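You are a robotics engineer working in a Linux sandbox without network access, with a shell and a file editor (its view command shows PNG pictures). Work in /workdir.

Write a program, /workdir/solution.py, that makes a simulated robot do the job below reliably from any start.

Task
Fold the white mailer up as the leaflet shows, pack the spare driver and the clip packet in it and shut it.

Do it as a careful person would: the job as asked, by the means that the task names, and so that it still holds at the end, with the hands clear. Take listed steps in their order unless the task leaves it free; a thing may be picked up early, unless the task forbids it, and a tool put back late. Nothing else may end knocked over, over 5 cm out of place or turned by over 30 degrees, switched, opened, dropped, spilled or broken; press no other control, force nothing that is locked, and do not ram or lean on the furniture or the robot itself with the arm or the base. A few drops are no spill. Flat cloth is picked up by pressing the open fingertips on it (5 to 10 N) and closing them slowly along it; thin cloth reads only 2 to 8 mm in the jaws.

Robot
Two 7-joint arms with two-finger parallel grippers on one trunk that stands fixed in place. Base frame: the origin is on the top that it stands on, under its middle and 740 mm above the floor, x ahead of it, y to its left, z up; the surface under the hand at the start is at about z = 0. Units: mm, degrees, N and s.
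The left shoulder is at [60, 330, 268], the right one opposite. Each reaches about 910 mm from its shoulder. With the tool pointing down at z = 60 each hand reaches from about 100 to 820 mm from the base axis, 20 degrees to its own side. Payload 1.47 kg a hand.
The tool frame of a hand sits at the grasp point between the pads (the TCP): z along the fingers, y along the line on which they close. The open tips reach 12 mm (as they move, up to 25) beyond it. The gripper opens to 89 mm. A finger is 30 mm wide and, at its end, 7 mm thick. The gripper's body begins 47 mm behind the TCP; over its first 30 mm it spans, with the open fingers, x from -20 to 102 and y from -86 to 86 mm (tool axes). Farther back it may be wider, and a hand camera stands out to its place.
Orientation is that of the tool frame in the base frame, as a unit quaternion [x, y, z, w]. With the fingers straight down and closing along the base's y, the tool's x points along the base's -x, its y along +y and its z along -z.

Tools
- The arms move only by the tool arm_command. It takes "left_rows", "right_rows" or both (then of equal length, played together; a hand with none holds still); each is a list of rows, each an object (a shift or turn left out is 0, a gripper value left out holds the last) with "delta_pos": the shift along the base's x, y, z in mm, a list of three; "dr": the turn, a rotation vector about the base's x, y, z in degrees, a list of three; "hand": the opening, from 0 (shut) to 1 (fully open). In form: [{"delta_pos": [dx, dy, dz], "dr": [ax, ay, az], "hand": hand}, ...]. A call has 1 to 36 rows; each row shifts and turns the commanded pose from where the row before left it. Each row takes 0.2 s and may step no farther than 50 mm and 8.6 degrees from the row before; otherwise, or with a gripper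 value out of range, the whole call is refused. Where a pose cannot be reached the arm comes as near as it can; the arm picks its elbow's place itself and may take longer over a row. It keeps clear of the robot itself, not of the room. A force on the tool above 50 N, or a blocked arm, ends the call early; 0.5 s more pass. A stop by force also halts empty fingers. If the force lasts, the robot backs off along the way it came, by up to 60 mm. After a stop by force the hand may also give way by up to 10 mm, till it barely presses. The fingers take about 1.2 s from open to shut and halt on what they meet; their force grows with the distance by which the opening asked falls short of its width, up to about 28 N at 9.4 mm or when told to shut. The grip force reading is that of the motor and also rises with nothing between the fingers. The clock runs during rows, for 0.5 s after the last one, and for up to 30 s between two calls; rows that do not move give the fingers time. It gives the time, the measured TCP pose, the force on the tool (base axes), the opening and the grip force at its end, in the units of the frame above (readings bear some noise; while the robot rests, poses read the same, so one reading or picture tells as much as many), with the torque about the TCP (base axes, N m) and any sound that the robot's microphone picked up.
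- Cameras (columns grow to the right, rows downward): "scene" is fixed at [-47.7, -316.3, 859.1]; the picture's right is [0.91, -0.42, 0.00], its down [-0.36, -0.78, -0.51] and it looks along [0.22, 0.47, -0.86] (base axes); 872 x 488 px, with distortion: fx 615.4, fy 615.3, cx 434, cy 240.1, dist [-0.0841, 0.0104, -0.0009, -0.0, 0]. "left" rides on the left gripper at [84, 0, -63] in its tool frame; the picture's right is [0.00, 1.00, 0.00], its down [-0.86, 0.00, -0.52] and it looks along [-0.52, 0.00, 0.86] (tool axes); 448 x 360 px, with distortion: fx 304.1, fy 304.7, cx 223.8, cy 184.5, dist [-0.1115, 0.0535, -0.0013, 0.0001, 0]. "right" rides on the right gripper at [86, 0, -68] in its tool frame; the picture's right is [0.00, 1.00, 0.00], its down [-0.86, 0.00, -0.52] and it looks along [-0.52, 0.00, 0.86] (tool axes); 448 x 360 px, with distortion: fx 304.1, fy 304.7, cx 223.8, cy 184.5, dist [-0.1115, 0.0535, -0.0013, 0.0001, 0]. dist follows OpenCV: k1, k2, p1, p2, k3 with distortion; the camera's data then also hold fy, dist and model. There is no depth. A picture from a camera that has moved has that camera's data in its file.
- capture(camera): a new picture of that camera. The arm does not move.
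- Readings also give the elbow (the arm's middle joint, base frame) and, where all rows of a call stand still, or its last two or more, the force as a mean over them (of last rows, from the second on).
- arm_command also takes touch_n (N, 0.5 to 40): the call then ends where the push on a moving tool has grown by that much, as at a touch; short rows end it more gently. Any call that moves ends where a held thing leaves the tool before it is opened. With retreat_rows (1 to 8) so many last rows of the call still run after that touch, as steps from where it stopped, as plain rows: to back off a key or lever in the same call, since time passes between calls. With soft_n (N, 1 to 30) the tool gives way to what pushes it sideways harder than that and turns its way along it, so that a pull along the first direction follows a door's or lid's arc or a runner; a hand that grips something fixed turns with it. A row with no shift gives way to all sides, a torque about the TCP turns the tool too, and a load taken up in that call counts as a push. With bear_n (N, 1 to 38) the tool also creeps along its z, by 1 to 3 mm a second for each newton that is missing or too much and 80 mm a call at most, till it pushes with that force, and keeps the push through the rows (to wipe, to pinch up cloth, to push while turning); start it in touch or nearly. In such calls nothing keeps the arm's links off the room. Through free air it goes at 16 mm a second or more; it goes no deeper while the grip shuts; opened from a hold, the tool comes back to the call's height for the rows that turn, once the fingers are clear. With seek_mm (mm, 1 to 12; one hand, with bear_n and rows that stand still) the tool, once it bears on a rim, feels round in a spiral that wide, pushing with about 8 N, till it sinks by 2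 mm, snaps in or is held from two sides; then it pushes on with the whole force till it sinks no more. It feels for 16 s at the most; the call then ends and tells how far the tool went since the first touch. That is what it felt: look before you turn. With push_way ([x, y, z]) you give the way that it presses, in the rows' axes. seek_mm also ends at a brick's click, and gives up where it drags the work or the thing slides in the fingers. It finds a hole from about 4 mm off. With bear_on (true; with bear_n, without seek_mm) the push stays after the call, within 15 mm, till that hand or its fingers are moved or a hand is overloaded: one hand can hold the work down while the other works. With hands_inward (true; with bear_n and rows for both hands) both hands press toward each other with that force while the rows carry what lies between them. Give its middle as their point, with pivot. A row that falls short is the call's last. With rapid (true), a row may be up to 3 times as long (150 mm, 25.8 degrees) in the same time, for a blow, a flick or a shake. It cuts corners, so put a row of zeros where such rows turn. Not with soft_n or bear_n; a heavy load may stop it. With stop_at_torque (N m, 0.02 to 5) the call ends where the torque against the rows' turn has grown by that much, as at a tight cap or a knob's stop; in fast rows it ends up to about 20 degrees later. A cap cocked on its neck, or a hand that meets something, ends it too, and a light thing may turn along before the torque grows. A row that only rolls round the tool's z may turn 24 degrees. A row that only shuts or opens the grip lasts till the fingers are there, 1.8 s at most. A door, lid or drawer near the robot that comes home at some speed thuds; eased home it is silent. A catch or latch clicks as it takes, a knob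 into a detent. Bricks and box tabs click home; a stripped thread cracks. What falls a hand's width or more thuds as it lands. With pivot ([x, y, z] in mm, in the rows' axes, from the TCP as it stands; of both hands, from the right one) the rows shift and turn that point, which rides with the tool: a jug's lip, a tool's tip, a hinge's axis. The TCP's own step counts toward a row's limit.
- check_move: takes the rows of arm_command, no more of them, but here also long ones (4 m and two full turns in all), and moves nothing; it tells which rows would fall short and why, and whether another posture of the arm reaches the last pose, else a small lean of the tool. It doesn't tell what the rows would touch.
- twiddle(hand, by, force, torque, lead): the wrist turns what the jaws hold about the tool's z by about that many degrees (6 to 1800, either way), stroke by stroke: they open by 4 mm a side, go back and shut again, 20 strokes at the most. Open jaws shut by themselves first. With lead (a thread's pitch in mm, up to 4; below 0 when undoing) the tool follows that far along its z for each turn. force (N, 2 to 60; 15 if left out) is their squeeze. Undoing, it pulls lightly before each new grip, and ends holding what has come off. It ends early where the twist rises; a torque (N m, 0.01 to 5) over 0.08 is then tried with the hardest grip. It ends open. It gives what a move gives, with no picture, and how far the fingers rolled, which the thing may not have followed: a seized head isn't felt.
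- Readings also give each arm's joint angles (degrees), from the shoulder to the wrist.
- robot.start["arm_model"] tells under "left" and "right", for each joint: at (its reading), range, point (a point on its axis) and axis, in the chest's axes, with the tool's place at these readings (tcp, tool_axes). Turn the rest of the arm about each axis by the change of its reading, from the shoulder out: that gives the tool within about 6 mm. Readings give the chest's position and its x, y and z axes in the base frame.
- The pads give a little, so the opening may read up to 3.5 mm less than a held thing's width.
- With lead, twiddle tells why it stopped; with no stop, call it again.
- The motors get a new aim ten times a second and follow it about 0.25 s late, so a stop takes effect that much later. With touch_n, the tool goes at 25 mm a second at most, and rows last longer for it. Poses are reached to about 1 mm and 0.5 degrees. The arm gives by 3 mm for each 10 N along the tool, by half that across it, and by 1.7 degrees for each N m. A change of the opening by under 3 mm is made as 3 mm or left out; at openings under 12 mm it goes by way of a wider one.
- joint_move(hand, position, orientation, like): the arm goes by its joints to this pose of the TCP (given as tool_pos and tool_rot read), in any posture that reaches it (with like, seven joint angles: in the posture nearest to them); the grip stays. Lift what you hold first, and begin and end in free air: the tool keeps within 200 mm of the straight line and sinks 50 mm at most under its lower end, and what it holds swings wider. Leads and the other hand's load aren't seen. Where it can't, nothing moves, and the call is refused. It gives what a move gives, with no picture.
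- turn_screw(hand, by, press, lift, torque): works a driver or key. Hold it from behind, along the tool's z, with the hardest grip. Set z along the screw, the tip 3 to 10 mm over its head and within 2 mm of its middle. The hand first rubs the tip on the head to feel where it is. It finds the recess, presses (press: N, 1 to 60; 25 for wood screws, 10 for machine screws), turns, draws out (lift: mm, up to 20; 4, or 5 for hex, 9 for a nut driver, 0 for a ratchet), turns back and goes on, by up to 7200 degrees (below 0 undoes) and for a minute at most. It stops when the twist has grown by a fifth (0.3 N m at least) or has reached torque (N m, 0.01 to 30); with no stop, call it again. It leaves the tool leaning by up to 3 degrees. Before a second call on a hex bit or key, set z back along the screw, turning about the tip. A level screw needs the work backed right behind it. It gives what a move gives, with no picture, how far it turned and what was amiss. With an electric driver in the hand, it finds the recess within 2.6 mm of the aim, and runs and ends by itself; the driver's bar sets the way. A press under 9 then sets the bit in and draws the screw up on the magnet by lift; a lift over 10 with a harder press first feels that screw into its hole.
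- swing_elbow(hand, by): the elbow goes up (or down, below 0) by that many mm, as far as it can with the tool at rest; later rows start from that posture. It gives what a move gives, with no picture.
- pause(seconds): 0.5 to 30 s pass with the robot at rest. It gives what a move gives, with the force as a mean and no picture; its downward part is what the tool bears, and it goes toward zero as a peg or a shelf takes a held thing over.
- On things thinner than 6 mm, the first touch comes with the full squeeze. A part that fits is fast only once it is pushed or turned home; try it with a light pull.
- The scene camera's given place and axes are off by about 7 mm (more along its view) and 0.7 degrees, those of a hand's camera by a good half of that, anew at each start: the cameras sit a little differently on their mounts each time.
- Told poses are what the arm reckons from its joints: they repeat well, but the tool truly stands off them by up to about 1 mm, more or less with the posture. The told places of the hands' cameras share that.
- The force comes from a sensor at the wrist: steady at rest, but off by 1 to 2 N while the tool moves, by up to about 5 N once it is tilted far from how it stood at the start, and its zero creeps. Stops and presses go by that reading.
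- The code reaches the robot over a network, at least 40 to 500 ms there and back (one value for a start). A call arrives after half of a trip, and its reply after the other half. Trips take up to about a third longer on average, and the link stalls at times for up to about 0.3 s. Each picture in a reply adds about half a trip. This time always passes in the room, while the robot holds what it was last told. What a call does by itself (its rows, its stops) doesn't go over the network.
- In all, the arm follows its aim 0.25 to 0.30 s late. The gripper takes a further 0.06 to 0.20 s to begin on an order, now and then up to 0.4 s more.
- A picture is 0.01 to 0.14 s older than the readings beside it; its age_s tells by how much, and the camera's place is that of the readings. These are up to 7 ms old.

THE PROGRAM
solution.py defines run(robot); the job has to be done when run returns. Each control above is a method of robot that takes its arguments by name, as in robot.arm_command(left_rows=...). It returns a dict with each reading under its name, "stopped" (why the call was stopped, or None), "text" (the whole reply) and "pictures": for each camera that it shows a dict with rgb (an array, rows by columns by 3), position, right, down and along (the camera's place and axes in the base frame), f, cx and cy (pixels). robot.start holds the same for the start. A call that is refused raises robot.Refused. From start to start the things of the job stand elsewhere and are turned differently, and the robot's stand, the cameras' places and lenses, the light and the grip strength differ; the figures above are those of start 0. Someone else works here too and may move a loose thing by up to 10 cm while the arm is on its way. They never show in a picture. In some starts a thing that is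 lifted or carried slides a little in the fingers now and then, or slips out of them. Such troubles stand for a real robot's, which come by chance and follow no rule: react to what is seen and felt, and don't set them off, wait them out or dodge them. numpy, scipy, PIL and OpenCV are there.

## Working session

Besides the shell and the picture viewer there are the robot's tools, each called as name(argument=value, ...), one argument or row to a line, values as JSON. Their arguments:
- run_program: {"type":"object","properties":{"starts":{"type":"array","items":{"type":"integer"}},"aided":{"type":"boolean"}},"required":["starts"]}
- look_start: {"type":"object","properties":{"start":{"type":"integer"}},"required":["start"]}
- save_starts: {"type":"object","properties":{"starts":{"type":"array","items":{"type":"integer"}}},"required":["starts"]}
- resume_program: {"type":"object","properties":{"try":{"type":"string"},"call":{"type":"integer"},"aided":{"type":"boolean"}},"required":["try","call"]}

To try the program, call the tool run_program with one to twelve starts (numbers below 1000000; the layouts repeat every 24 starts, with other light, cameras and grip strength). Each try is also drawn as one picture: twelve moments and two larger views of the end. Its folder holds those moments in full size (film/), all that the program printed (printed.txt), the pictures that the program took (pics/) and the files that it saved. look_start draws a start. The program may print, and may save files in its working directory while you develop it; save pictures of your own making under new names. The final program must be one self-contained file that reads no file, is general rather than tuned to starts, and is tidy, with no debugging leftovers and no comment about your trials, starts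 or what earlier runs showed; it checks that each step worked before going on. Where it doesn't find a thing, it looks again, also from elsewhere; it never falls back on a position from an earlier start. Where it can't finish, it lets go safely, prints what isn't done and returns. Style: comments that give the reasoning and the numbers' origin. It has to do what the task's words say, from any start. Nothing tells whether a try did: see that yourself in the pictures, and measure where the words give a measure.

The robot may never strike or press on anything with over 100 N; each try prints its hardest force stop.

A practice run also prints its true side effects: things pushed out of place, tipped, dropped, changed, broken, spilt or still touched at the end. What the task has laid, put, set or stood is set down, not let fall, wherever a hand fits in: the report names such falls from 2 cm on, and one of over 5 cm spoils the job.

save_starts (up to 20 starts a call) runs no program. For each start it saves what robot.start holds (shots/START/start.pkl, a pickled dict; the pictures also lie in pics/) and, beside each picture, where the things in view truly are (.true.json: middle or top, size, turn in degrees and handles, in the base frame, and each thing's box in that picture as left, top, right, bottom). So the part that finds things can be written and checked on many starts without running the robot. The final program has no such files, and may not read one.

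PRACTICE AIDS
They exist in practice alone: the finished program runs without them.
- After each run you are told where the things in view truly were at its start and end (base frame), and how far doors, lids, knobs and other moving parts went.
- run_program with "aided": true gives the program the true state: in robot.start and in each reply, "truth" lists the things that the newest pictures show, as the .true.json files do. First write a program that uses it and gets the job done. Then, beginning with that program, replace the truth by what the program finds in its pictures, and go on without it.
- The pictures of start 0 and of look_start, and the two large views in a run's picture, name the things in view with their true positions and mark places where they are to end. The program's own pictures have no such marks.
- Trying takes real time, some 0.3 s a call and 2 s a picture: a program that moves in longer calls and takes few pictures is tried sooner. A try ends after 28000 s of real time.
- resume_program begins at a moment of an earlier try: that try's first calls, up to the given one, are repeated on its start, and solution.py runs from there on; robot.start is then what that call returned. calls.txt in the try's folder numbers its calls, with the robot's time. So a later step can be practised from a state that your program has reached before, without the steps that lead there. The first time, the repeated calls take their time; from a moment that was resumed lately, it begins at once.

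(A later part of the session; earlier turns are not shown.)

```bash
cd /workdir && cat scene.py ways.py
```

```text
# ------------------------------------------------------------------ the scene

HIGH = 270              # fingertips travel at this height: over the leaflet (265) and the raised lid (215)
LEAFLET_SLOPE = 54      # the leaflet is a sheet of 420 x 328 mm that leans back from 96 mm before its middle
AMPLE = 12              # clearance that is safe, since the things are placed to about 3 mm
ARM_LEVERS = vec(7, 8, 6, 7, 4, 5, 2)       # mm that the hand goes, at most, for one degree of each joint

Posture = namedtuple('Posture', 'room joints swept')


def as_balls(points, radius=0.0):
    return np.c_[points, np.full(len(points), radius)]


def parked(hand):
    return Way(vec(290, 530 if hand == 'left' else -530, HIGH + 50), attitude(0), OPEN)


def approach(way, high=HIGH):
    """From the travelling height straight down to a waypoint."""
    return [way.at_height(z) for z in np.linspace(max(high, way.point[2]), way.point[2], 4)]


def choose(options, what, ample=0.7):
    """Of (room, choice) pairs in the order of preference, the first with ample room, else the roomiest."""
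    most, best = 0.25, None
    for room, choice in options:
        if room > most:
            most, best = room, choice
        if most > ample:
            break
    if best is None:
        raise Trouble(f'there is no room to {what}')
    return best


class Scene:
    """Where the things are, as the hands' cameras last saw them, and how much room they leave the arms."""

    def __init__(self, body):
        self.body = body
        self.cameras = {h: Camera() for h in HANDS}
        self.mailer = Card(mailer_panels())
        self.leaflet = Card({'sheet': panel(None, (0, -96), 90, *symmetric((210, -96), (210, 232)))},
                            sheet=LEAFLET_SLOPE)
        self.items = [Item('spare driver', (74, 36, 22), white=True), Item('clip packet', (62, 42, 17), white=False)]
        self.table = None       # lines that bound it: unit normals and offsets
        self.ahead = 560        # how far the arms may go: a wall may stand right behind the table
        self.failed = {h: [] for h in HANDS}        # waypoints that the hands could not get to
        self.idle = {h: arm.balls(next(arm.postures([parked(h)]))[1][0], OPEN) for h, arm in body.arm.items()}

    def view(self, hand):
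        picture = self.body.robot.capture(camera=hand)['pictures'][hand]
        view = View(picture, self.cameras[hand], np.vstack([MAST, *map(self.body.balls, HANDS)]))
        if self.leaflet.frame:
            view.backdrop[self.leaflet.cover(view)] = 1
        return view

    def survey(self, views, central):
        """Find everything in views from all round; the flat blank serves to calibrate the cameras."""
        mailer, leaflet = self.mailer, self.leaflet
        mailer.search(central, np.arange(-120, 420, 12), np.arange(-360, 361, 12), np.arange(0, 360, 6))
        if mailer.fit(views, cameras=list(self.cameras.values())) < 0.6:
            self.cameras = {h: Camera() for h in HANDS}
            raise Trouble('the mailer was not found')
        points, out, _ = mailer.edges(mailer.frame, mailer.angles)
        beside = (points + 14 * out)[mailer.marks.cut]
        for camera in self.cameras.values():
            camera.table_tint += np.nanpercentile(
                [view.sample(view.tint, view.project(beside)) for view in views if view.camera is camera], 30)
        views = [View(view.picture, view.camera, view.robot_balls) for view in views]
        self.outline_table(views)
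        ahead = [view for view in views if view.axes[0, 2] > -0.2]
        leaflet.search(ahead, np.arange(250, 700, 20), np.arange(-600, 601, 20), np.arange(-135, -44, 6))
        if leaflet.fit(views) < 0.45:
            leaflet.frame = None        # not on the part of the table where the hands will work
        for item in self.items:
            self.spot(item, views)

    def outline_table(self, views):
        """The table is convex: take the hull of the wide brown patches round the mailer."""
        grid = np.stack(np.meshgrid(np.arange(-600.0, 800, 10), np.arange(-900.0, 900, 10), [0.0]), axis=-1)[:, :, 0]
        brown = np.zeros(grid.shape[:2], bool)
        for view in views:
            tint = view.sample(cv2.blur(view.tint, (5, 5)), view.project(grid))
            brown |= ndimage.binary_opening(view.shows(grid) & (tint < 0.04), np.ones((5, 5)))
        patches = ndimage.label(brown)[0]
        near = np.linalg.norm(self.mailer.frame.local(grid), axis=-1) < 350
        hull = ConvexHull(grid[np.isin(patches, patches[brown & near])][:, :2])
        self.table, self.ahead = hull.equations, max(self.ahead, hull.max_bound[0] - 5)

    def spot(self, item, views):
        """Look for an item in these views, a white one only beside the cards; tells whether it was found."""
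        cards = [card for card in (self.mailer, self.leaflet) if card.frame and item.white]
        sightings = [sighting for view in views
                     for sighting in item.sightings(view, np.any([card.cover(view) for card in cards], axis=0))
                     if sighting[0] < 2.2 and self.table_margin(sighting[1].at(0, 0)) > -20]
        if sightings:
            _, item.frame, item.size = min(sightings, key=lambda sighting: sighting[0])
            item.doubted = False
        return bool(sightings)

    def track(self, views, creases):
        """Measure the mailer anew, searching round its last place if it isn't there; tells whether it was found.

        The named creases may stand at any angle, the others are near their last ones.
        """
        mailer = self.mailer
        last, angles = mailer.frame, mailer.angles
        for moved in (False, True):
            if moved:
                steps = np.arange(-120, 121, 10)
                mailer.search(views, last.x + steps, last.y + steps, last.yaw + np.arange(-40, 41, 4))
            share = mailer.fit(views, mailer.loose())
            if creases:
                for crease in creases:
                    mailer.search_crease(views, crease)
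                share = mailer.fit(views, mailer.loose())
            self.share = share  # DEV
            if share > 0.6:
                return True
            mailer.frame, mailer.angles = last, angles
        return False

    def table_margin(self, points):
        return -(points[..., :2] @ self.table[:, :2].T + self.table[:, 2]).max()

    def leaflet_gap(self, balls):
        if self.leaflet.frame is None:
            return np.inf
        x, y, z = self.leaflet.frame.local(balls[:, :3]).T
        sheet = z * cos(LEAFLET_SLOPE) - (y + 96) * sin(LEAFLET_SLOPE)
        return (np.max([np.abs(x) - 210, y - 97, z - 265, sheet], axis=0) - balls[:, 3]).min()

    def mailer_balls(self, frame=None, **angles):
        return as_balls(self.mailer.edges(frame or self.mailer.frame, {**self.mailer.angles, **angles})[0][::2])

    def item_balls(self, but=None):
        return [item.balls() for item in self.items if item.frame and item is not but]

    def clearance(self, balls, obstacles):
        """Least distance of an arm from its own shoulder, the wall, the leaflet and other obstacles."""
        return min(gap(balls[SHOULDER], balls[FOREARM]), self.ahead - (balls[:, 0] + balls[:, 3]).max(),
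                   self.leaflet_gap(balls), gap(balls[MOVING], obstacles))

    def posture(self, hand, ways, obstacles):
        """The freest posture along waypoints: its room, from 0 (none) to 1, its joint angles and the balls it sweeps."""
        arm, best = self.body.arm[hand], Posture(-np.inf, None, None)
        for ease, path in arm.postures(ways):
            swept = [arm.balls(joints, way.width) for joints, way in zip(path, ways)]
            clear = min(self.clearance(balls, obstacles) for balls in swept) / AMPLE
            room = ease * min(1, clear) if clear > 0 else clear + ease - 1
            if room > best.room:
                best = Posture(room, path[0], swept)
            if room > 0.85:
                break
        return best

    def room(self, hand, ways, *obstacles):
        """The same for a motion that is only planned; most are ruled out quickly by the gripper alone."""
        obstacles = np.vstack([MAST, self.idle[OTHER[hand]][COLUMN], *obstacles])
        gripper = np.vstack([hand_balls(way) for way in ways])
        if any(way.resembles(failed) for way in ways for failed in self.failed[hand]):
            return Posture(0, None, None)
        if min(gap(gripper, obstacles), gap(gripper, self.idle[hand][COLUMN]), self.leaflet_gap(gripper)) < 2:
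            return Posture(0, None, None)
        return self.posture(hand, ways, obstacles)

    def swings_clear(self, hand, start, end, obstacles, margin):
        """Whether an arm clears everything by `margin` on the straight way between two postures.

        The robot goes that way only if the tool stays within 200 mm of a straight line and sinks 50 mm at most.
        """
        arm = self.body.arm[hand]
        path = np.linspace(start, end, int(np.abs(end - start) @ ARM_LEVERS / 40) + 3)
        tools = np.array([arm.forward(joints)[2] for joints in path])
        line = np.linspace(tools[0], tools[-1], 20)
        return (cdist(tools, line).min(axis=1).max() < 190 and tools[:, 2].min() > line[:, 2].min() - 40
                and all(self.clearance(arm.balls(joints, self.body.width(hand)), obstacles) >= margin
                        for joints in path))

    def swing_route(self, hand, start, end, obstacles, attempt):
        """Postures to swing through: at the first attempt the end alone, else after one drawn ever farther afield."""
        arm, chance = self.body.arm[hand], np.random.default_rng(attempt)

        def clearance(joints):
            return self.clearance(arm.balls(joints, self.body.width(hand)), obstacles)

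        margin = min((2 + attempt) * AMPLE, clearance(start), clearance(end)) - 4
        if attempt == 0 and self.swings_clear(hand, start, end, obstacles, margin):
            return [end]
        for spread in np.linspace(8, 45, 1500):
            via = start + (end - start) * chance.random(7) + chance.normal(0, spread, 7)
            if (arm.ease(via) > 0.3 and clearance(via) > margin
                    and all(self.swings_clear(hand, via, other, obstacles, margin) for other in (start, end))):
                return [via, end]
        raise Barred(f'the {hand} arm has no free way')


# ------------------------------------------------------------------ the motions
# All are told in the frame of the mailer, with x toward the side of the hand that makes them, or in the frame
# of a crease. The numbers follow from the sizes of the panels and of a finger (30 wide, 6.5 thick).

FINGER = 6.5
PINCH = 28              # a flap is pinched this far from its crease
FLAT = 20               # a flap that stands lower than this many degrees has no room for a finger under it
SIDE_HAND = {1: 'right', -1: 'left'}

# Flaps whose free edge can be picked up: middle of the crease; azimuth and length of the flap; the push on the
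# edge at which friction lifts it against the crease; places along the crease that have a straight edge; and how
# far behind the crease the blank may be held down without another crease giving way first.
Handle = namedtuple('Handle', 'x y out length load offsets behind')
HANDLES = {'tuck': Handle(0, HALF_WIDTH + WALL + LID, 90, TUCK, 14, (0, 30, -30), (76,)),
           ('inner', 1): Handle(151, 0, 0, 65, 6, (0,), (90, 140, 190)),
           ('inner', -1): Handle(-151, 0, 180, 65, 6, (0,), (90, 140, 190)),
           'front': Handle(0, -HALF_WIDTH, -90, WALL, 14, (32, -32, 60, -60), (70,))}


def over(way, z):
    """The waypoint raised so that the lowest corner of its fingers is at height z."""
    drop = abs(way.rot[2, 0]) * 15 + abs(way.rot[2, 1]) * (way.width / 2 + FINGER)
    return way.by(0).at_height(z + drop)


def swung(way, pivot, rotvec):
    """The waypoint turned about an axis through `pivot`."""
    return way._replace(point=pivot + turn(rotvec) @ (way.point - pivot), rot=turn(rotvec) @ way.rot)


def carried(way, old, new):
    """Where a hand that holds a thing has to be for it to go from one frame to another."""
    old, new = old.side(1), new.side(1)
    return way._replace(point=new.place(old.local(way.point)), rot=turn(UP * (new.yaw - old.yaw)) @ way.rot)


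def hinge_frame(box, flap, along=0, camera=90):
    """Frame on a flap's crease: x out along the flap, y toward the camera, which is `camera` degrees from there."""
    x, y, out = HANDLES[flap][:3]
    place = box.at(*(vec(x, y, 0) + heading(out + 90) * along))[:2]
    if camera * box.mirror > 0:
        return Frame(*place, box.bearing(out), 1)
    return Frame(*place, box.bearing(out) - 180, -1)


def edge_way(hinge, out, z):
    """Shut fingers with their back `out` from the crease, leaning in a little so as to catch a 3 mm edge."""
    return hinge.way(out + FINGER, 0, z, 90, 180, 1.5)


def straddle_ways(hinge, length, angle=0):
    """One finger stays behind the crease while the other scoops up a flap that stands at about `angle`."""
    angle = max(0, angle - 10)
    out = length * cos(angle) + 6
    sweep = [(length * cos(a) + 1, length * sin(a) - 11) for a in (20, 34, 48) if a > angle]
    return [hinge.way(x, 0, z, 90, width=x + 10, pad=0)
            for x, z in ((out, length + 5), (out, max(8, length * sin(angle) - 14)), *sweep, (10, length - 27))]


def lifted(way, hinge, radius, angle):
    """The hand that holds a flap upright while the panel before it, `radius` long, rises to that angle."""
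    return way.shifted(radius * (heading(hinge.bearing(0)) * (cos(angle) - 1) + UP * sin(angle)))


def tuck_frame(box):
    """On the crease of the tuck flap, for the hand that comes from the far side."""
    return hinge_frame(box, 'tuck', 30)


def side_frame(box):
    """On the last crease of a side flap."""
    return hinge_frame(box, ('inner', 1), camera=-90)


def raising_way(box, angle):
    """Holds the tuck flap with back wall and lid in line at that angle; past the vertical the hand leans along."""
    hinge = tuck_frame(box)
    way = lifted(hinge.way(-0.1 * max(0, angle - 90), 0, PINCH + 6, 90), hinge, WALL + LID, angle)
    return swung(way, way.point - UP * PINCH, heading(box.yaw) * max(0, angle - 104) / 2)


def raising_ways(box, work):
    """The main poses of that hand; the last two are at the work place."""
    return [*straddle_ways(tuck_frame(box), TUCK, 50), raising_way(box, 45), raising_way(box, 88),
            *[raising_way(work.side(box.mirror), angle) for angle in (56, 141)]]


def floor_way(box):
    """Holds the floor down, clear of the rising back wall and its ear."""
    return box.way(66, -12, 0, 0, 20, 5)


def brace_way(box):
    """Holds the floor down in line with the far hand's push on the edge of the front wall."""
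    return box.way(-30, 6, 0, 5, 30, 16)


def pin_way(box):
    """Holds the flat side flap down with the fingers apart, so that the mailer can't turn about them."""
    return box.way(150, -3, 0, 0, width=40)


def far_pin_way(box):
    """The same with shut fingers, and so far out that the wing of the lid passes."""
    return box.way(168, -3, 0, 0, 0, 10)


def front_wall_ways(box):
    """Raise the front wall with the back of a finger, and push it over.

    The finger rises a little faster than the wall's edge: else friction would jam the edge on it.
    """
    def at(out, z):
        return box.way(-20, -HALF_WIDTH - out - FINGER - CARD / 2, z, 180)

    rise = [at(WALL * cos(a), WALL * sin(a) - overlap) for a, overlap in (
        (18, 15), (30, 13), (42, 11), (54, 10), (70, 9), (90, 9))]
    return [at(WALL + 8, 80), at(WALL + 8, 5), *rise], [at(50 * cos(a), CARD + 50 * sin(a)) for a in range(90, 143, 13)]


def front_grip_ways(box):
    """Over the front wall, astride it even if it leans out by 40 degrees, setting it upright, and away."""
    return [box.way(x, y - HALF_WIDTH, z, 0, 0, 15, width, pad=90)
            for x, y, z, width in ((52, 12, 80, 60), (52, 12, 36, 60), (52, 5, 36, 10), (150, 0, 110, 30))]


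def ear_ways(box, back):
    """Fold the front ear, hook the back ear forward, fold it. `back` is the angle of the back wall.

    Both are pushed to about 150 degrees and spring back to 85. Only one finger of the open hand goes behind the
    back ear, since the lid's wing is in the way of the rest.
    """
    def at(x, y, z=21, lean=0):
        return box.way(x, y, z, 0, 90, lean, pad=90)

    behind = np.interp(back, (58, 79), (84, 70))
    front = [at(x, y, 24) for x, y in ((126, -74), (126, -40), (116, -28), (96, -20), (70, -16), (46, -20))]
    hook = [over(box.way(x, y, 0, 0, 0, lean, 84, pad=90), 6) for x, y, lean in (
        (155, 20, 20), (155, behind, 20), (129, behind, 20), (127, 38, 20), (108, 16, 5), (150, 16, 5))]
    rear = [at(x, y, lean=10) for x, y in ((142, 0), (142, 38), (122, 33), (108, 25), (94, 21), (70, 19), (46, 24))]
    return (front, [at(70, -14), at(104, -16), at(150, -16), *hook, *rear],
            [at(70, 16, lean=6), at(104, 16), at(150, 16)])


def side_way(box, x, y, z, width=0, out=0, forward=18, pad=None):
    """Camera to the front, jaws across a side wall; the wrist leans outward and, to clear the lid, forward."""
    way = box.way(x, y, z, -90, -90, forward, width, pad)
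    return way._replace(rot=turn(heading(box.bearing(0) + 90) * out) @ way.rot)


def roll_ways(box, rolled=False):
    """The inner finger rolls the side flap up and over the ears; the outer one ends behind the wall.

    A flap that has been `rolled` before hangs over the ears, and the outer finger has to bring it upright first.
    """
    def arc(angle, *more):
        return 90 + 84 * cos(angle), 4 + 84 * sin(angle), *more

    def ways(pad, *poses):
        return [side_way(box, x, 22, *more, pad=pad) for x, *more in poses]

    if rolled:
        up = ways(0, (150, 135, 52, 20), (150, 60, 52, 30), (135, 45, 52, 30), (92, 48, 52, 16))
    else:
        up = ways(180, (180, 135, 30), (180, 60, 30), *[arc(a, 30) for a in (45, 58, 70, 82)], arc(94, 34, 4),
                  arc(108, 44, 8), arc(122, 54, 12))
    return (up + ways(180, (42, 61, 52, 10, 22), (47, 48, 40, 4, 28))
            + ways(0, (86, 38, 32, 0, 30), (85.5, 33, 22, 0, 30), (85.5, 28, 11, 0, 30)))


def clamp_ways(box):
    """Over a finished side wall, astride it, and out from under the other hand."""
    return [side_way(box, x, y, z, 30, forward=lean) for x, y, z, lean in (
        (EAR_X, -32, 86, 26), (EAR_X, -8, 37, 26), (200, -38, 110, 10))]


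def wing_ways(box):
    """The front finger stays before the lid while the other brings the wing round; then they pinch it flat."""
    return [box.way(x, y, z, 0, 0, 33, width, pad=-90) for x, y, z, width in (
        (122, 78, 110, 14), (122, 40, 110, 14), (116, 26, 110, 30), (100, 17, 112, 46), (78, 16, 118, 46),
        (58, 20, 124, 40), (57, 40, 124, 14))]


def lid_point(lid, tuck, along, off=0):
    """y and z of a point on the lid (`along` < 0) or the tuck flap, from their crease, `off` outside its middle."""
    def toward(angle):
        return vec(-sin(angle), cos(angle))

    slope = lid + (tuck if along > 0 else 0)
    return vec(HALF_WIDTH, WALL + CARD / 2) + LID * toward(lid) + along * toward(slope) + off * toward(slope - 90)


def tuck_way(box, lid, tuck, width=0):
    """Pinches the tuck flap from its free edge, with the lid and the flap at these angles."""
    return box.way(44, *lid_point(lid, tuck, PINCH), 180, -90, lid + tuck, width)


def closing_ways(box):
    """Sweep the tuck flap down; astride it and the lid, lead it to the front wall and in behind it; push the lid home.

    The flap must be bent by over 107 degrees when it passes the wall, and at 115 it meets the wings. The hand's arc
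    lies 2.5 mm too far back: that only shifts the loose box, whereas too far forward the flap would open.
    """
    def astride(lid, tuck, front, rear=0, width=0):
        tip = lid_point(lid, tuck, front, CARD / 2)
        span = lid_point(lid, tuck, -rear, CARD / 2) - tip if rear else vec(width, 0)
        return box.way(20, tip[0] + 2.5, tip[1], 180, -90, azimuth(span), np.linalg.norm(span), pad=-90)

    sweep = [box.way(20, y, z, 180, width=50, pad=-90) for y, z in ((85, 228), (85, 184), (24, 184))]
    sweep += [astride(*pose, width=width) for *pose, width in (
        (0, 65, 41, 56), (0, 85, 40, 56), (0, 100, 38, 50), (2, 114, 36, 40))]
    lead = [astride(lid, 117, 30, rear) for lid, rear in ((10, 24), (22, 30), (36, 35), (48, 36), (56, 36), (64, 36))]
    home = [astride(*pose) for pose in ((69, 116, 29, 37), (75, 113, 20, 42), (80, 105, 12, 46))]
    home += [box.way(20, *lid_point(lid, 0, -rear, CARD / 2), 180, -90, lean, width, pad=90)
             for lid, rear, width, lean in ((82, 42, 50, -10), (84, 32, 10, -10), (88, 28, 10, -2))]
    return sweep, lead, home


PACKING_LEAN = 14       # the wrist leans forward by this much in the box, so an item is taken with the same lean


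def item_way(frame, size, camera, lean=PACKING_LEAN):
    """Jaws on an item, 10 mm below its top: on its long sides (camera 0 or 180) or on its ends."""
    return frame.way(0, 0, max(size[2] - 10, 2 + 15 * abs(sin(lean))), camera, camera, lean,
                     size[0] if camera % 180 else size[1])


def packing_ways(box, size):
    """Over the box and in it, with 8 mm from the middle left for the inner finger; the knuckles lean off the wall."""
    low = side_way(box, 28, 2, size[2] - 10 + CARD + size[1] / 2 * sin(8), size[1], -8, PACKING_LEAN)
    low = low.shifted(heading(box.bearing(0)) * (39 - size[1]) / 2)
    return [low._replace(point=box.at(18, 2, 68 + size[2])), low]
```

```bash
cd /workdir && cat plan.py hands.py
```

```text
# ------------------------------------------------------------------ choosing places

# Flat, the blank is too long for the room between the mast and the leaflet. So its back wall is raised at `staging`,
# with the hand of side `holder` on its floor; back and front wall are creased at `work`; and each side is folded at
# its place in `sides`, where the hand that folds it keeps clear of its own shoulder and of the leaflet.
Plan = namedtuple('Plan', 'staging holder work sides')

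# Places for the mailer, the best first: far enough out for both arms to point down, front wall toward the robot.
PLACES = [Frame(305 + x, y, yaw - 90) for x, y, yaw in sorted(
    itertools.product((-40, -20, -10, 0, 15, 30, 50, 75, 100, 125, 150), range(-240, 241, 20), range(-60, 61, 10)),
    key=lambda step: np.abs(step) @ (1.5, 1, 3))]


def room_for_both(scene, side, ways, hold):
    """Room for the hand of one side on its waypoints while the other hand is at `hold`."""
    room, _, swept = scene.room(SIDE_HAND[-side], [hold])
    return room > 0.25 and min(room, scene.room(SIDE_HAND[side], [ways[0].at_height(HIGH), *ways], *swept).room)


def room_to_lie(scene, place):
    """Room on the table for the open mailer, with its lid leaning back."""
    flaps = place.place(np.array([(-220, 0, 0), (220, 0, 0), (0, -120, 0), (0, 60, 0)]))
    return min(scene.table_margin(flaps), scene.leaflet_gap(scene.mailer_balls(place, back=56))) / AMPLE


def room_to_fold(scene, box):
    """Room for folding one side, at the poses in which the hands come nearest to things or their limits.

    That is always tight, so 0.65 of the room counts as the whole.
    """
    other, ears = box.side(-box.mirror), ear_ways(box, 66)
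    pry = edge_way(side_frame(box), 73, 0)
    front, clamp = front_grip_ways(other)[2], clamp_ways(other)[1]
    room = room_to_lie(scene, box.side(1))
    for ways, hold in (([*ears[0][::2], *ears[1][3::2]], front), ([pry, *roll_ways(box)[4::3]], clamp),
                       (wing_ways(box)[::3], clamp)):
        if room > 0.25:
            room = min(room, room_for_both(scene, box.mirror, ways, hold))
    return room > 0.25 and room / 0.65


def leaflet_side(scene, place):
    return 1 if scene.leaflet.frame and place.local(scene.leaflet.frame.at(0, 0))[0] > 0 else -1


def room_to_raise(scene, box, work):
    """Room to raise the back wall, with the hand of the side of `box` holding the blank."""
    ways = raising_ways(box, work)
    return min(room_for_both(scene, -box.mirror, ways[:-2], floor_way(box)),
               room_for_both(scene, -box.mirror, ways[-3:], far_pin_way(work.side(box.mirror))),
               scene.leaflet_gap(scene.mailer_balls(box.side(1), tuck=40)) / AMPLE)


def room_at_front(scene, box):
    """The same for the front wall."""
    pry = edge_way(hinge_frame(box, 'front', -32, -90), WALL + 8, 0)
    return min(room_for_both(scene, -box.mirror, [pry], brace_way(box)),
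               room_for_both(scene, -box.mirror, [pry, front_wall_ways(box)[1][-1]], pin_way(box)))


def plans(scene):
    sides = {side: choose(((room_to_fold(scene, place.side(side)), place) for place in PLACES), 'fold the mailer')
             for side in SIDE_HAND}
    for work in PLACES:
        near = leaflet_side(scene, work)
        room = room_to_lie(scene, work) > 0.5 and max(room_at_front(scene, work.side(side)) for side in SIDE_HAND)
        if room > 0.4:
            for back, aside, holder in itertools.product((150, 170, 190, 120), (0, 50), (-near, near)):
                box = work.shifted(-aside * near, -back).side(holder)
                yield room_to_raise(scene, box, work), Plan(box.side(1), holder, work, sides)


def plan_route(scene, goal):
    """Six frames on the mailer's way: straight, or bent toward the robot if it would brush the leaflet."""
    def route(bend, count):
        return [Frame(*(start[:3] + steps * t - vec(bend * 4 * t * (1 - t), 0, 0)))
                for t in np.arange(1, count + 1) / count]

    def clearance(frames):
        return min(scene.leaflet_gap(scene.mailer_balls(frame)) for frame in frames)

    start = scene.mailer.frame
    steps = vec(goal.x - start.x, goal.y - start.y, wrap(goal.yaw - start.yaw))
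    enough = min(AMPLE, clearance([start, goal])) - 2
    return route(max(range(0, 121, 20), key=lambda bend: min(enough, clearance(route(bend, 18)))), 6)


def short_routes(route):
    """The route and its first parts, ending up to 40 mm nearer, where the flat tuck flap is clear of the leaflet."""
    step = -heading(route[-1].yaw + 90) * 40 / len(route)
    nearer = [Frame(*(frame[:3] + step * (index + 1))) for index, frame in enumerate(route)]
    return nearer, nearer[:-1], nearer[:-2], nearer[:-3]


def holders(scene, hand, hinge, handle, swept):
    """Ways to hold the blank down in line with a flap while the other arm, which sweeps `swept`, picks that up."""
    for aside, lean, behind, toward, flip in itertools.product(
            (0, 20, -20, 40, -40), (22, 0, 32), handle.behind, range(0, 360, 30), (0, 180)):
        way = over(hinge.way(-behind, aside, 0, toward + flip, toward, lean), CARD)
        yield scene.room(hand, approach(way), *swept, *scene.item_balls()).room, way


def drawing_ways(mailer, flap, hinge, route):
    """The main poses of the hand that picks up a flap and draws the blank along a route."""
    length, angle = HANDLES[flap].length, mailer.angles[flap]
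    ways = straddle_ways(hinge, length, angle)[1:]
    if angle < FLAT:
        ways[:-1] = edge_way(hinge, length + 8, 0), ways[0]
    return ways + [carried(ways[-1], mailer.frame, frame) for frame in route]


def grips_on_blank(scene, whole_route):
    """Flap, hand, frame on the crease, holder and route with which the blank can be picked up and drawn."""
    mailer = scene.mailer
    for flap, handle in HANDLES.items():
        routes = [whole_route] if flap == 'tuck' or mailer.angles['tuck'] >= FLAT else short_routes(whole_route)
        for route, along, side, camera in itertools.product(routes, handle.offsets, SIDE_HAND, (90, -90)):
            hand, hinge = SIDE_HAND[side], hinge_frame(mailer.frame, flap, along, camera)
            first, *later = drawing_ways(mailer, flap, hinge, route)
            crossed = side * sin(hinge.bearing(0)) > 0.25       # the flap points to the holding hand's side
            if crossed or scene.table_margin(first.point) < 5:
                continue
            room, _, swept = scene.room(hand, approach(first) + later, scene.idle[OTHER[hand]], *scene.item_balls())
            if room > 0.25:
                for holding, holder in holders(scene, OTHER[hand], hinge, handle, swept[:-len(route)]):
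                    yield min(room, holding), (flap, hand, hinge, holder, route)
                    if holding >= room:
                        break


def nearer_first(y):
    return HANDS if y > 0 else HANDS[::-1]


def room_to_grip(scene, item, hand, way, *obstacles):
    wide = way.opened(min(OPEN, way.width + 30))
    return scene.room(hand, approach(wide), scene.idle[OTHER[hand]], *scene.item_balls(item), *obstacles).room


def packing_grips(scene, item, frame, places):
    """Hand and camera side with which an item that lies at `frame` can be taken for packing."""
    box = np.vstack([scene.mailer_balls(place, back=90, front=90) for place in places])
    for hand, camera in itertools.product(nearer_first(frame.y), (0, 180)):
        yield room_to_grip(scene, item, hand, item_way(frame, item.size, camera), box), (hand, camera)


def is_aside(scene, item, point, places, route):
    """Whether an item there is clear of the blank on its route and of the fingers round the mailer's places."""
    radius = np.linalg.norm(item.size[:2]) / 2
    return (all(max(np.abs(place.local(point)[:2] + (0, 25)) - (250, 125)) > radius + 5 for place in places)
            and all(gap(as_balls([point], radius), scene.mailer_balls(frame)) > 10 for frame in route))


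def moves_aside(scene, item, places, route):
    """Hand, grip and new frame that bring an item out of the way, to where it can be taken for packing."""
    spots = [vec(x, y, 0) for x in range(140, 560, 20) for y in range(-700, 701, 20)]
    spots = [p for p in spots if scene.table_margin(p) > 50 and scene.leaflet_gap(as_balls([p])) > 60
             and min(np.linalg.norm((p - arm.shoulder)[:2]) for arm in scene.body.arm.values()) > 250
             and all(gap(as_balls([p]), balls) > 75 for balls in scene.item_balls(item))
             and is_aside(scene, item, p, places, route)]
    spots.sort(key=lambda p: np.linalg.norm(p - item.frame.at(0, 0)))
    for hand, lean, camera in itertools.product(nearer_first(item.frame.y), (14, 0, 28, -14, -28, 40, -40),
                                                (0, 180, 90, -90)):
        way = item_way(item.frame, item.size, camera, lean)
        taking = room_to_grip(scene, item, hand, way, scene.mailer_balls())
        if taking < 0.25:
            continue
        for spot, yaw in itertools.product(spots[:40:4], range(0, 360, 45)):
            frame = Frame(*spot[:2], yaw)
            room = min(taking, room_to_grip(scene, item, hand, carried(way, item.frame, frame), scene.mailer_balls()))
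            if room > 0.25 and any(packing > 0.7 for packing, _ in packing_grips(scene, item, frame, places)):
                yield room, (hand, way, frame)
                if room == taking:
                    break


def viewpoints(scene, target):
    """Hands and poses from which a point on the table is seen 20 degrees off the vertical, between the fingers."""
    for camera, hand in itertools.product((0, 90, -90, 45, -45, 180), nearer_first(target[1])):
        way = Way(target + heading(camera) * 50 + UP * (HIGH + 20), attitude(camera), OPEN)
        if scene.room(hand, [way], scene.idle[OTHER[hand]]).room > 0.6:
            yield hand, way


# ------------------------------------------------------------------ handling

Hold = namedtuple('Hold', 'name end')       # what a hand holds, and what it has to do before it can rise


class Worker:
    """The skills that the steps share: getting about, looking, holding down, picking up."""

    def __init__(self, robot):
        self.body = Body(robot)
        self.scene = Scene(self.body)
        self.mailer = self.scene.mailer
        self.holds = {}

    def box(self, side):
        return self.mailer.frame.side(side)

    # -------------------------------------------------------------- getting about

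    def is_low(self, hand, high=HIGH):
        return self.body.aim[hand].point[2] < high - 15

    def rise(self, hand, high=HIGH):
        if hand in self.holds:
            self.holds.pop(hand).end()
        if self.is_low(hand, high):
            self.body.go(hand, self.body.aim[hand].at_height(high), speed=220)

    def posture(self, hand, ways):
        _, joints, swept = self.scene.posture(hand, ways, np.vstack([MAST, self.body.balls(OTHER[hand])]))
        if joints is None or self.scene.leaflet_gap(np.vstack(swept)) < -AMPLE:
            raise Barred(f'the {hand} arm has no room or reach')
        return joints

    def obstacles(self, hand):
        return np.vstack([MAST, self.body.balls(OTHER[hand]), *([self.scene.mailer_balls()] if self.mailer.frame else [])])

    def swing(self, hand, way, joints):
        """The robot refuses a way that it finds too tight; then another is tried."""
        body = self.body
        for attempt in range(5):
            route = self.scene.swing_route(hand, body.joints(hand), joints, self.obstacles(hand), attempt)
            with contextlib.suppress(Barred):
                for via in route[:-1]:
                    body.swing(hand, body.arm[hand].way(via, 0), via)
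                return body.swing(hand, way, joints)
            if attempt and np.abs(joints - body.joints(hand)).max() < 30:       # rows may come nearer to the robot
                return body.go(hand, way.opened(body.aim[hand].width))
        raise Barred(f'the robot finds no way for its {hand} arm')

    @contextlib.contextmanager
    def trying(self, hand, way):
        """If a hand doesn't get to a waypoint that was chosen among others, rule that out for the next attempt."""
        try:
            yield
        except (Barred, Stopped):
            self.scene.failed[hand].append(way)
            raise

    def give_way(self, hand, ways):
        """A parked arm turns its cranked shoulder away from waypoints of the other hand that come near it."""
        near = np.vstack([hand_balls(way) for way in ways]) + vec(0, 0, 0, AMPLE)
        if self.is_parked(hand) and gap(near, self.body.balls(hand)) < AMPLE / 2:
            self.swing(hand, parked(hand), self.scene.posture(hand, [parked(hand)], np.vstack([MAST, near])).joints)

    def hover(self, hand, way, *later):
        """Go high above a waypoint, in a posture that also serves for the later ones."""
        self.rise(hand)
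        if self.body.aim[hand].width > way.width + 1:
            self.body.grip(hand, way.width)
        ways = [*approach(way), *later]
        self.give_way(OTHER[hand], ways)
        self.swing(hand, ways[0], self.posture(hand, ways))
        if self.body.aim[hand].width < way.width - 1:
            self.body.grip(hand, way.width)

    def travel(self, hand, way, *later):
        self.hover(hand, way, *later)
        self.body.go(hand, way, speed=200)

    def sighted(self, hand, *ways):
        """Go above waypoints at the mailer and look; gives them for where the mailer is now."""
        for _ in range(3):
            self.hover(hand, *ways)
            before, point = self.mailer.frame, ways[0].point
            self.look(hand)
            ways = [carried(way, before, self.mailer.frame) for way in ways]
            if np.linalg.norm(ways[0].point - point) < AMPLE:
                return ways
        raise Trouble('the mailer does not keep its place')

    def is_parked(self, hand):
        return np.linalg.norm(self.body.aim[hand].point - parked(hand).point) < 1

    def park(self, hand):
        if not self.is_parked(hand):
            self.hover(hand, parked(hand))

    def let_go(self):
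        """Get both hands clear from wherever a step was broken off, the one that holds the mailer last."""
        for hand in sorted(HANDS, key=lambda h: h in self.holds):
            with contextlib.suppress(Trouble):
                aim = self.body.aim[hand]
                if hand not in self.holds and self.is_low(hand):
                    self.body.grip(hand, min(OPEN, self.body.width(hand) + 16))
                    self.body.go(hand, self.body.aim[hand].shifted(-aim.rot[:, 2] * 45), speed=50)
            with contextlib.suppress(Trouble):
                self.rise(hand)
        for hand in HANDS * 2:      # one may have to make way before the other can go
            with contextlib.suppress(Trouble):
                self.park(hand)

    # -------------------------------------------------------------- looking

    def glances(self, target, count):
        """Yields views of a point on the table from up to `count` sides."""
        for hand, way in itertools.islice(viewpoints(self.scene, target), count):
            self.park(OTHER[hand])
            self.hover(hand, way)
            yield self.scene.view(hand)

    def find(self, item):
        """Look for an item where it was last seen, then all over the table."""
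        targets = [vec(x, s * y, 0) for x, y in ((280, 170), (30, 190), (300, 460), (60, 560), (480, 200))
                   for s in (1, -1)]
        if item.frame:
            last = item.frame.at(0, 0)
            targets = sorted([last, *targets], key=lambda target: np.linalg.norm(target - last))
        for count, target in itertools.product((1, 3), targets):
            if self.scene.table_margin(target) > -60:
                if any(self.scene.spot(item, [view]) for view in self.glances(target, count)):
                    return
        raise Trouble(f'the {item.name} was not found')

    def look(self, hand, *creases):
        """Measure the mailer's place and some of its creases from where a hand is."""
        view = self.scene.view(hand)
        if not self.scene.track([view], creases):
            raise Trouble('the mailer is not as expected')
        return view

    def inspect(self, side, camera, *creases):
        """The same from above, with the camera beside the mailer (0) or before it (-90)."""
        hand, box = SIDE_HAND[side], self.box(side)
        self.hover(hand, box.way(*((95, 0) if camera == 0 else (60, -15)), HIGH, camera, width=OPEN))
        return self.look(hand, *creases)

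    # -------------------------------------------------------------- holding

    def holding(self, hand, name):
        return hand in self.holds and self.holds[hand].name == name

    def hold(self, hand, way, newtons, brace=0, name='down'):
        """From above, press fingertips on flat card; `brace` is a sideways force against the push that is to come."""
        body = self.body
        body.go(hand, over(way, CARD + 8), speed=200)
        free = body.force(hand)
        self.holds[hand] = Hold(name, lambda: None)
        body.go(hand, body.aim[hand].shifted(-UP * 10), speed=20)
        if not body.push(hand, -UP, newtons * 0.8, 30, free):
            raise Trouble('the holding hand found no table')
        body.press(hand, brace - UP * newtons, free)

    def pin(self, side):
        """Spread fingertips curl up under more than about 30 N, so they press with less."""
        hand = SIDE_HAND[side]
        if not self.holding(hand, 'pin'):
            self.hold(hand, *self.sighted(hand, pin_way(self.box(side))), 24, name='pin')

    def take_wall(self, side, name, layers, camera, grip_ways):
        """Grip a wall of the box along its `grip_ways`, the last of which leads out from under the other hand."""
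        body, hand = self.body, SIDE_HAND[side]
        self.inspect(side, camera)
        above, *ways, _ = grip_ways(self.box(side))
        self.travel(hand, above, *ways)
        body.go(hand, *ways, touch_n=10)

        def end():
            first, *_, last = grip_ways(self.box(side))
            body.grip(hand, 30)
            body.go(hand, *([first, last] if self.is_low(OTHER[hand]) else [first]), speed=100)

        self.holds[hand] = Hold(name, end)
        if abs(body.grip(hand, 0) / CARD - layers) > 0.5 * layers:
            raise Trouble(f'the {name} is not in the jaws')

    def drag(self, hand, place):
        """Bring the box, which this hand alone holds, to a place."""
        ways = [carried(self.body.aim[hand], self.mailer.frame, frame) for frame in plan_route(self.scene, place)]
        self.body.go(hand, *ways, speed=60, spin=20)
        self.mailer.frame = place

    def hold_front(self, side, place):
        """Hold the box at a place by its front wall. The other hand keeps it down while that wall is set upright."""
        hand = SIDE_HAND[side]
        if not self.holding(hand, 'front wall'):
            if not self.holding(OTHER[hand], 'front wall'):
                self.park(hand)
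                self.pin(-side)
            self.take_wall(side, 'front wall', 1, 0, front_grip_ways)
            self.mailer.angles['front'] = 90
        self.park(OTHER[hand])
        self.drag(hand, place)

    def clamp(self, side, place):
        """Hold the box at a place by a finished side wall, which is three layers thick."""
        hand = SIDE_HAND[side]
        if not self.holding(hand, 'side wall'):
            self.park(OTHER[hand])
            self.take_wall(side, 'side wall', 3, -90, clamp_ways)
            self.drag(hand, place)

    # -------------------------------------------------------------- flaps

    def catch_edge(self, hand, hinge, flap, free, bearing):
        """Slide up to a flap and push on its edge. The rounded fingertip must bear on the table, or it rides up."""
        body, length, load = self.body, HANDLES[flap].length, HANDLES[flap].load
        inward = -heading(hinge.bearing(0))
        body.go(hand, edge_way(hinge, length + 8, 6), edge_way(hinge, length + 8, 0), speed=20)
        body.push(hand, -UP, bearing, 10, free)
        table = body.measured(hand).point[2]
        body.go(hand, body.aim[hand].shifted(inward * 8), speed=30)
        friction = 0.7 * (body.force(hand) - free)[2]
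        line = inward
        if self.holding(OTHER[hand], 'down'):       # push toward the other hand's fingertips, or the card turns on them
            line = (body.aim[OTHER[hand]].point - body.aim[hand].point) * vec(1, 1, 0)
        return (body.push(hand, inward, 3 + max(1, friction), 10, free) and body.measured(hand).point[2] < table + 2.2
                and body.press(hand, line * load / (line @ inward) - UP, free, 4) @ inward > load * 0.6)

    def pry(self, hand, hinge, flap):
        """From above its edge, lift a flap by pushing on that edge and rising; gives the crease's frame as felt."""
        body, length = self.body, HANDLES[flap].length

        def back_of(way):
            return hinge.local(way.point) - vec(FINGER, 0, 0)

        body.go(hand, edge_way(hinge, length + 8, 10), speed=200)
        free = body.force(hand)
        if not any(self.catch_edge(hand, hinge, flap, free, bearing) for bearing in (4, 7)):
            raise Trouble('the edge of the flap was not felt')
        crease = back_of(body.measured(hand))[0] - length
        radius = back_of(body.aim[hand])[0] - crease       # less than the flap's length: that keeps up the push
        body.go(hand, *[lifted(body.aim[hand], hinge, radius, angle) for angle in range(10, 61, 10)], speed=60)
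        self.mailer.angles[flap] = 27
        hinge = hinge.shifted(crease, 0)
        body.go(hand, edge_way(hinge, length * 0.75, length * 0.8), edge_way(hinge, length + 8, length * 0.6),
                edge_way(hinge, length + 8, length + 5), speed=60)
        return hinge

    def take_flap(self, hand, hinge, flap, aside=0):
        """From above, pinch a flap upright, `aside` from where a flat one is picked up; gives the frame there."""
        body, length = self.body, HANDLES[flap].length
        slope, lift = self.mailer.stance(flap)
        if slope < FLAT:
            hinge = self.pry(hand, hinge, flap)
        hinge = hinge.shifted(0, aside)
        ways = [way.shifted(lift) for way in straddle_ways(hinge, length, slope)]
        body.go(hand, ways[0].at_height(body.aim[hand].point[2]), ways[0])
        body.go(hand, *ways[1:], speed=60)
        self.mailer.angles[flap] = 45
        self.pinch(hand)
        return hinge

    def pinch(self, hand):
        self.body.grip(hand, 0)
        self.check_pinched(hand)

    def check_pinched(self, hand):
        if not CARD / 2 < self.body.width(hand) < 2.5 * CARD:
            raise Trouble('the flap is not in the jaws')

    # -------------------------------------------------------------- items

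    def pick(self, item, hand, way):
        """Take an item, with a look from just above it and another from astride it; 7 mm of squeeze make 20 N."""
        body, wide = self.body, way.opened(min(OPEN, way.width + 30))
        self.travel(hand, wide.shifted(UP * 45), wide)
        self.check_unmoved(item, hand)
        body.go(hand, wide.shifted(UP * 22))
        body.go(hand, wide, touch_n=8)
        self.check_unmoved(item, hand)
        body.grip(hand, way.width - 7)
        self.check_held(item, hand, way)

    def check_unmoved(self, item, hand):
        if not item.lies_in(self.scene.view(hand)):
            raise Trouble(f'the {item.name} has been moved')

    def check_held(self, item, hand, way):
        if abs(self.body.width(hand) - way.width) > 4.5:
            raise Trouble(f'the {item.name} is not in the jaws')

    def carry(self, item, hand, *ways):
        """Bring the item in the hand over the first waypoint, at the least height at which the way is free."""
        body = self.body
        for high in (100, 160, HIGH):
            path = [*approach(ways[0], high), *ways[1:]]
            begin = body.arm[hand].solve(body.aim[hand].at_height(high), body.joints(hand))
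            end = self.posture(hand, path)
            if begin is not None and self.scene.swings_clear(hand, begin, end, self.obstacles(hand), AMPLE):
                break
        self.rise(hand, high)
        self.check_held(item, hand, ways[0])
        self.swing(hand, path[0], end)
        self.check_held(item, hand, ways[0])

    def set_down(self, item, hand, above, way, clear):
        """Lower the item in the hand until it stands, which should be at `way`, and open the jaws by `clear`."""
        body = self.body
        above, low = [pose.opened(body.aim[hand].width) for pose in (above, way)]
        body.go(hand, above)
        if not body.touches(hand, [low.shifted(UP * 14)], 7):
            body.touches(hand, [low.shifted(-UP * 3)], 4)
        self.check_held(item, hand, way)
        if body.measured(hand).point[2] > low.point[2] + 28:
            raise Trouble(f'the {item.name} has met something on its way down')
        body.grip(hand, min(OPEN, way.width + clear))

    @contextlib.contextmanager
    def in_hand(self, item, hand, grip):
        """Take an item; if what follows fails while it is still held, put it back."""
        item.doubted = True
        self.park(OTHER[hand])
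        with self.trying(hand, grip):
            self.pick(item, hand, grip)
        try:
            yield
        except Trouble:
            if self.body.width(hand) > grip.width - 4.5:
                self.put_down(item, hand, grip)
            raise

    def put_down(self, item, hand, way):
        self.carry(item, hand, way.shifted(UP * 40), way)
        self.set_down(item, hand, way.shifted(UP * 40), way, 30)
```

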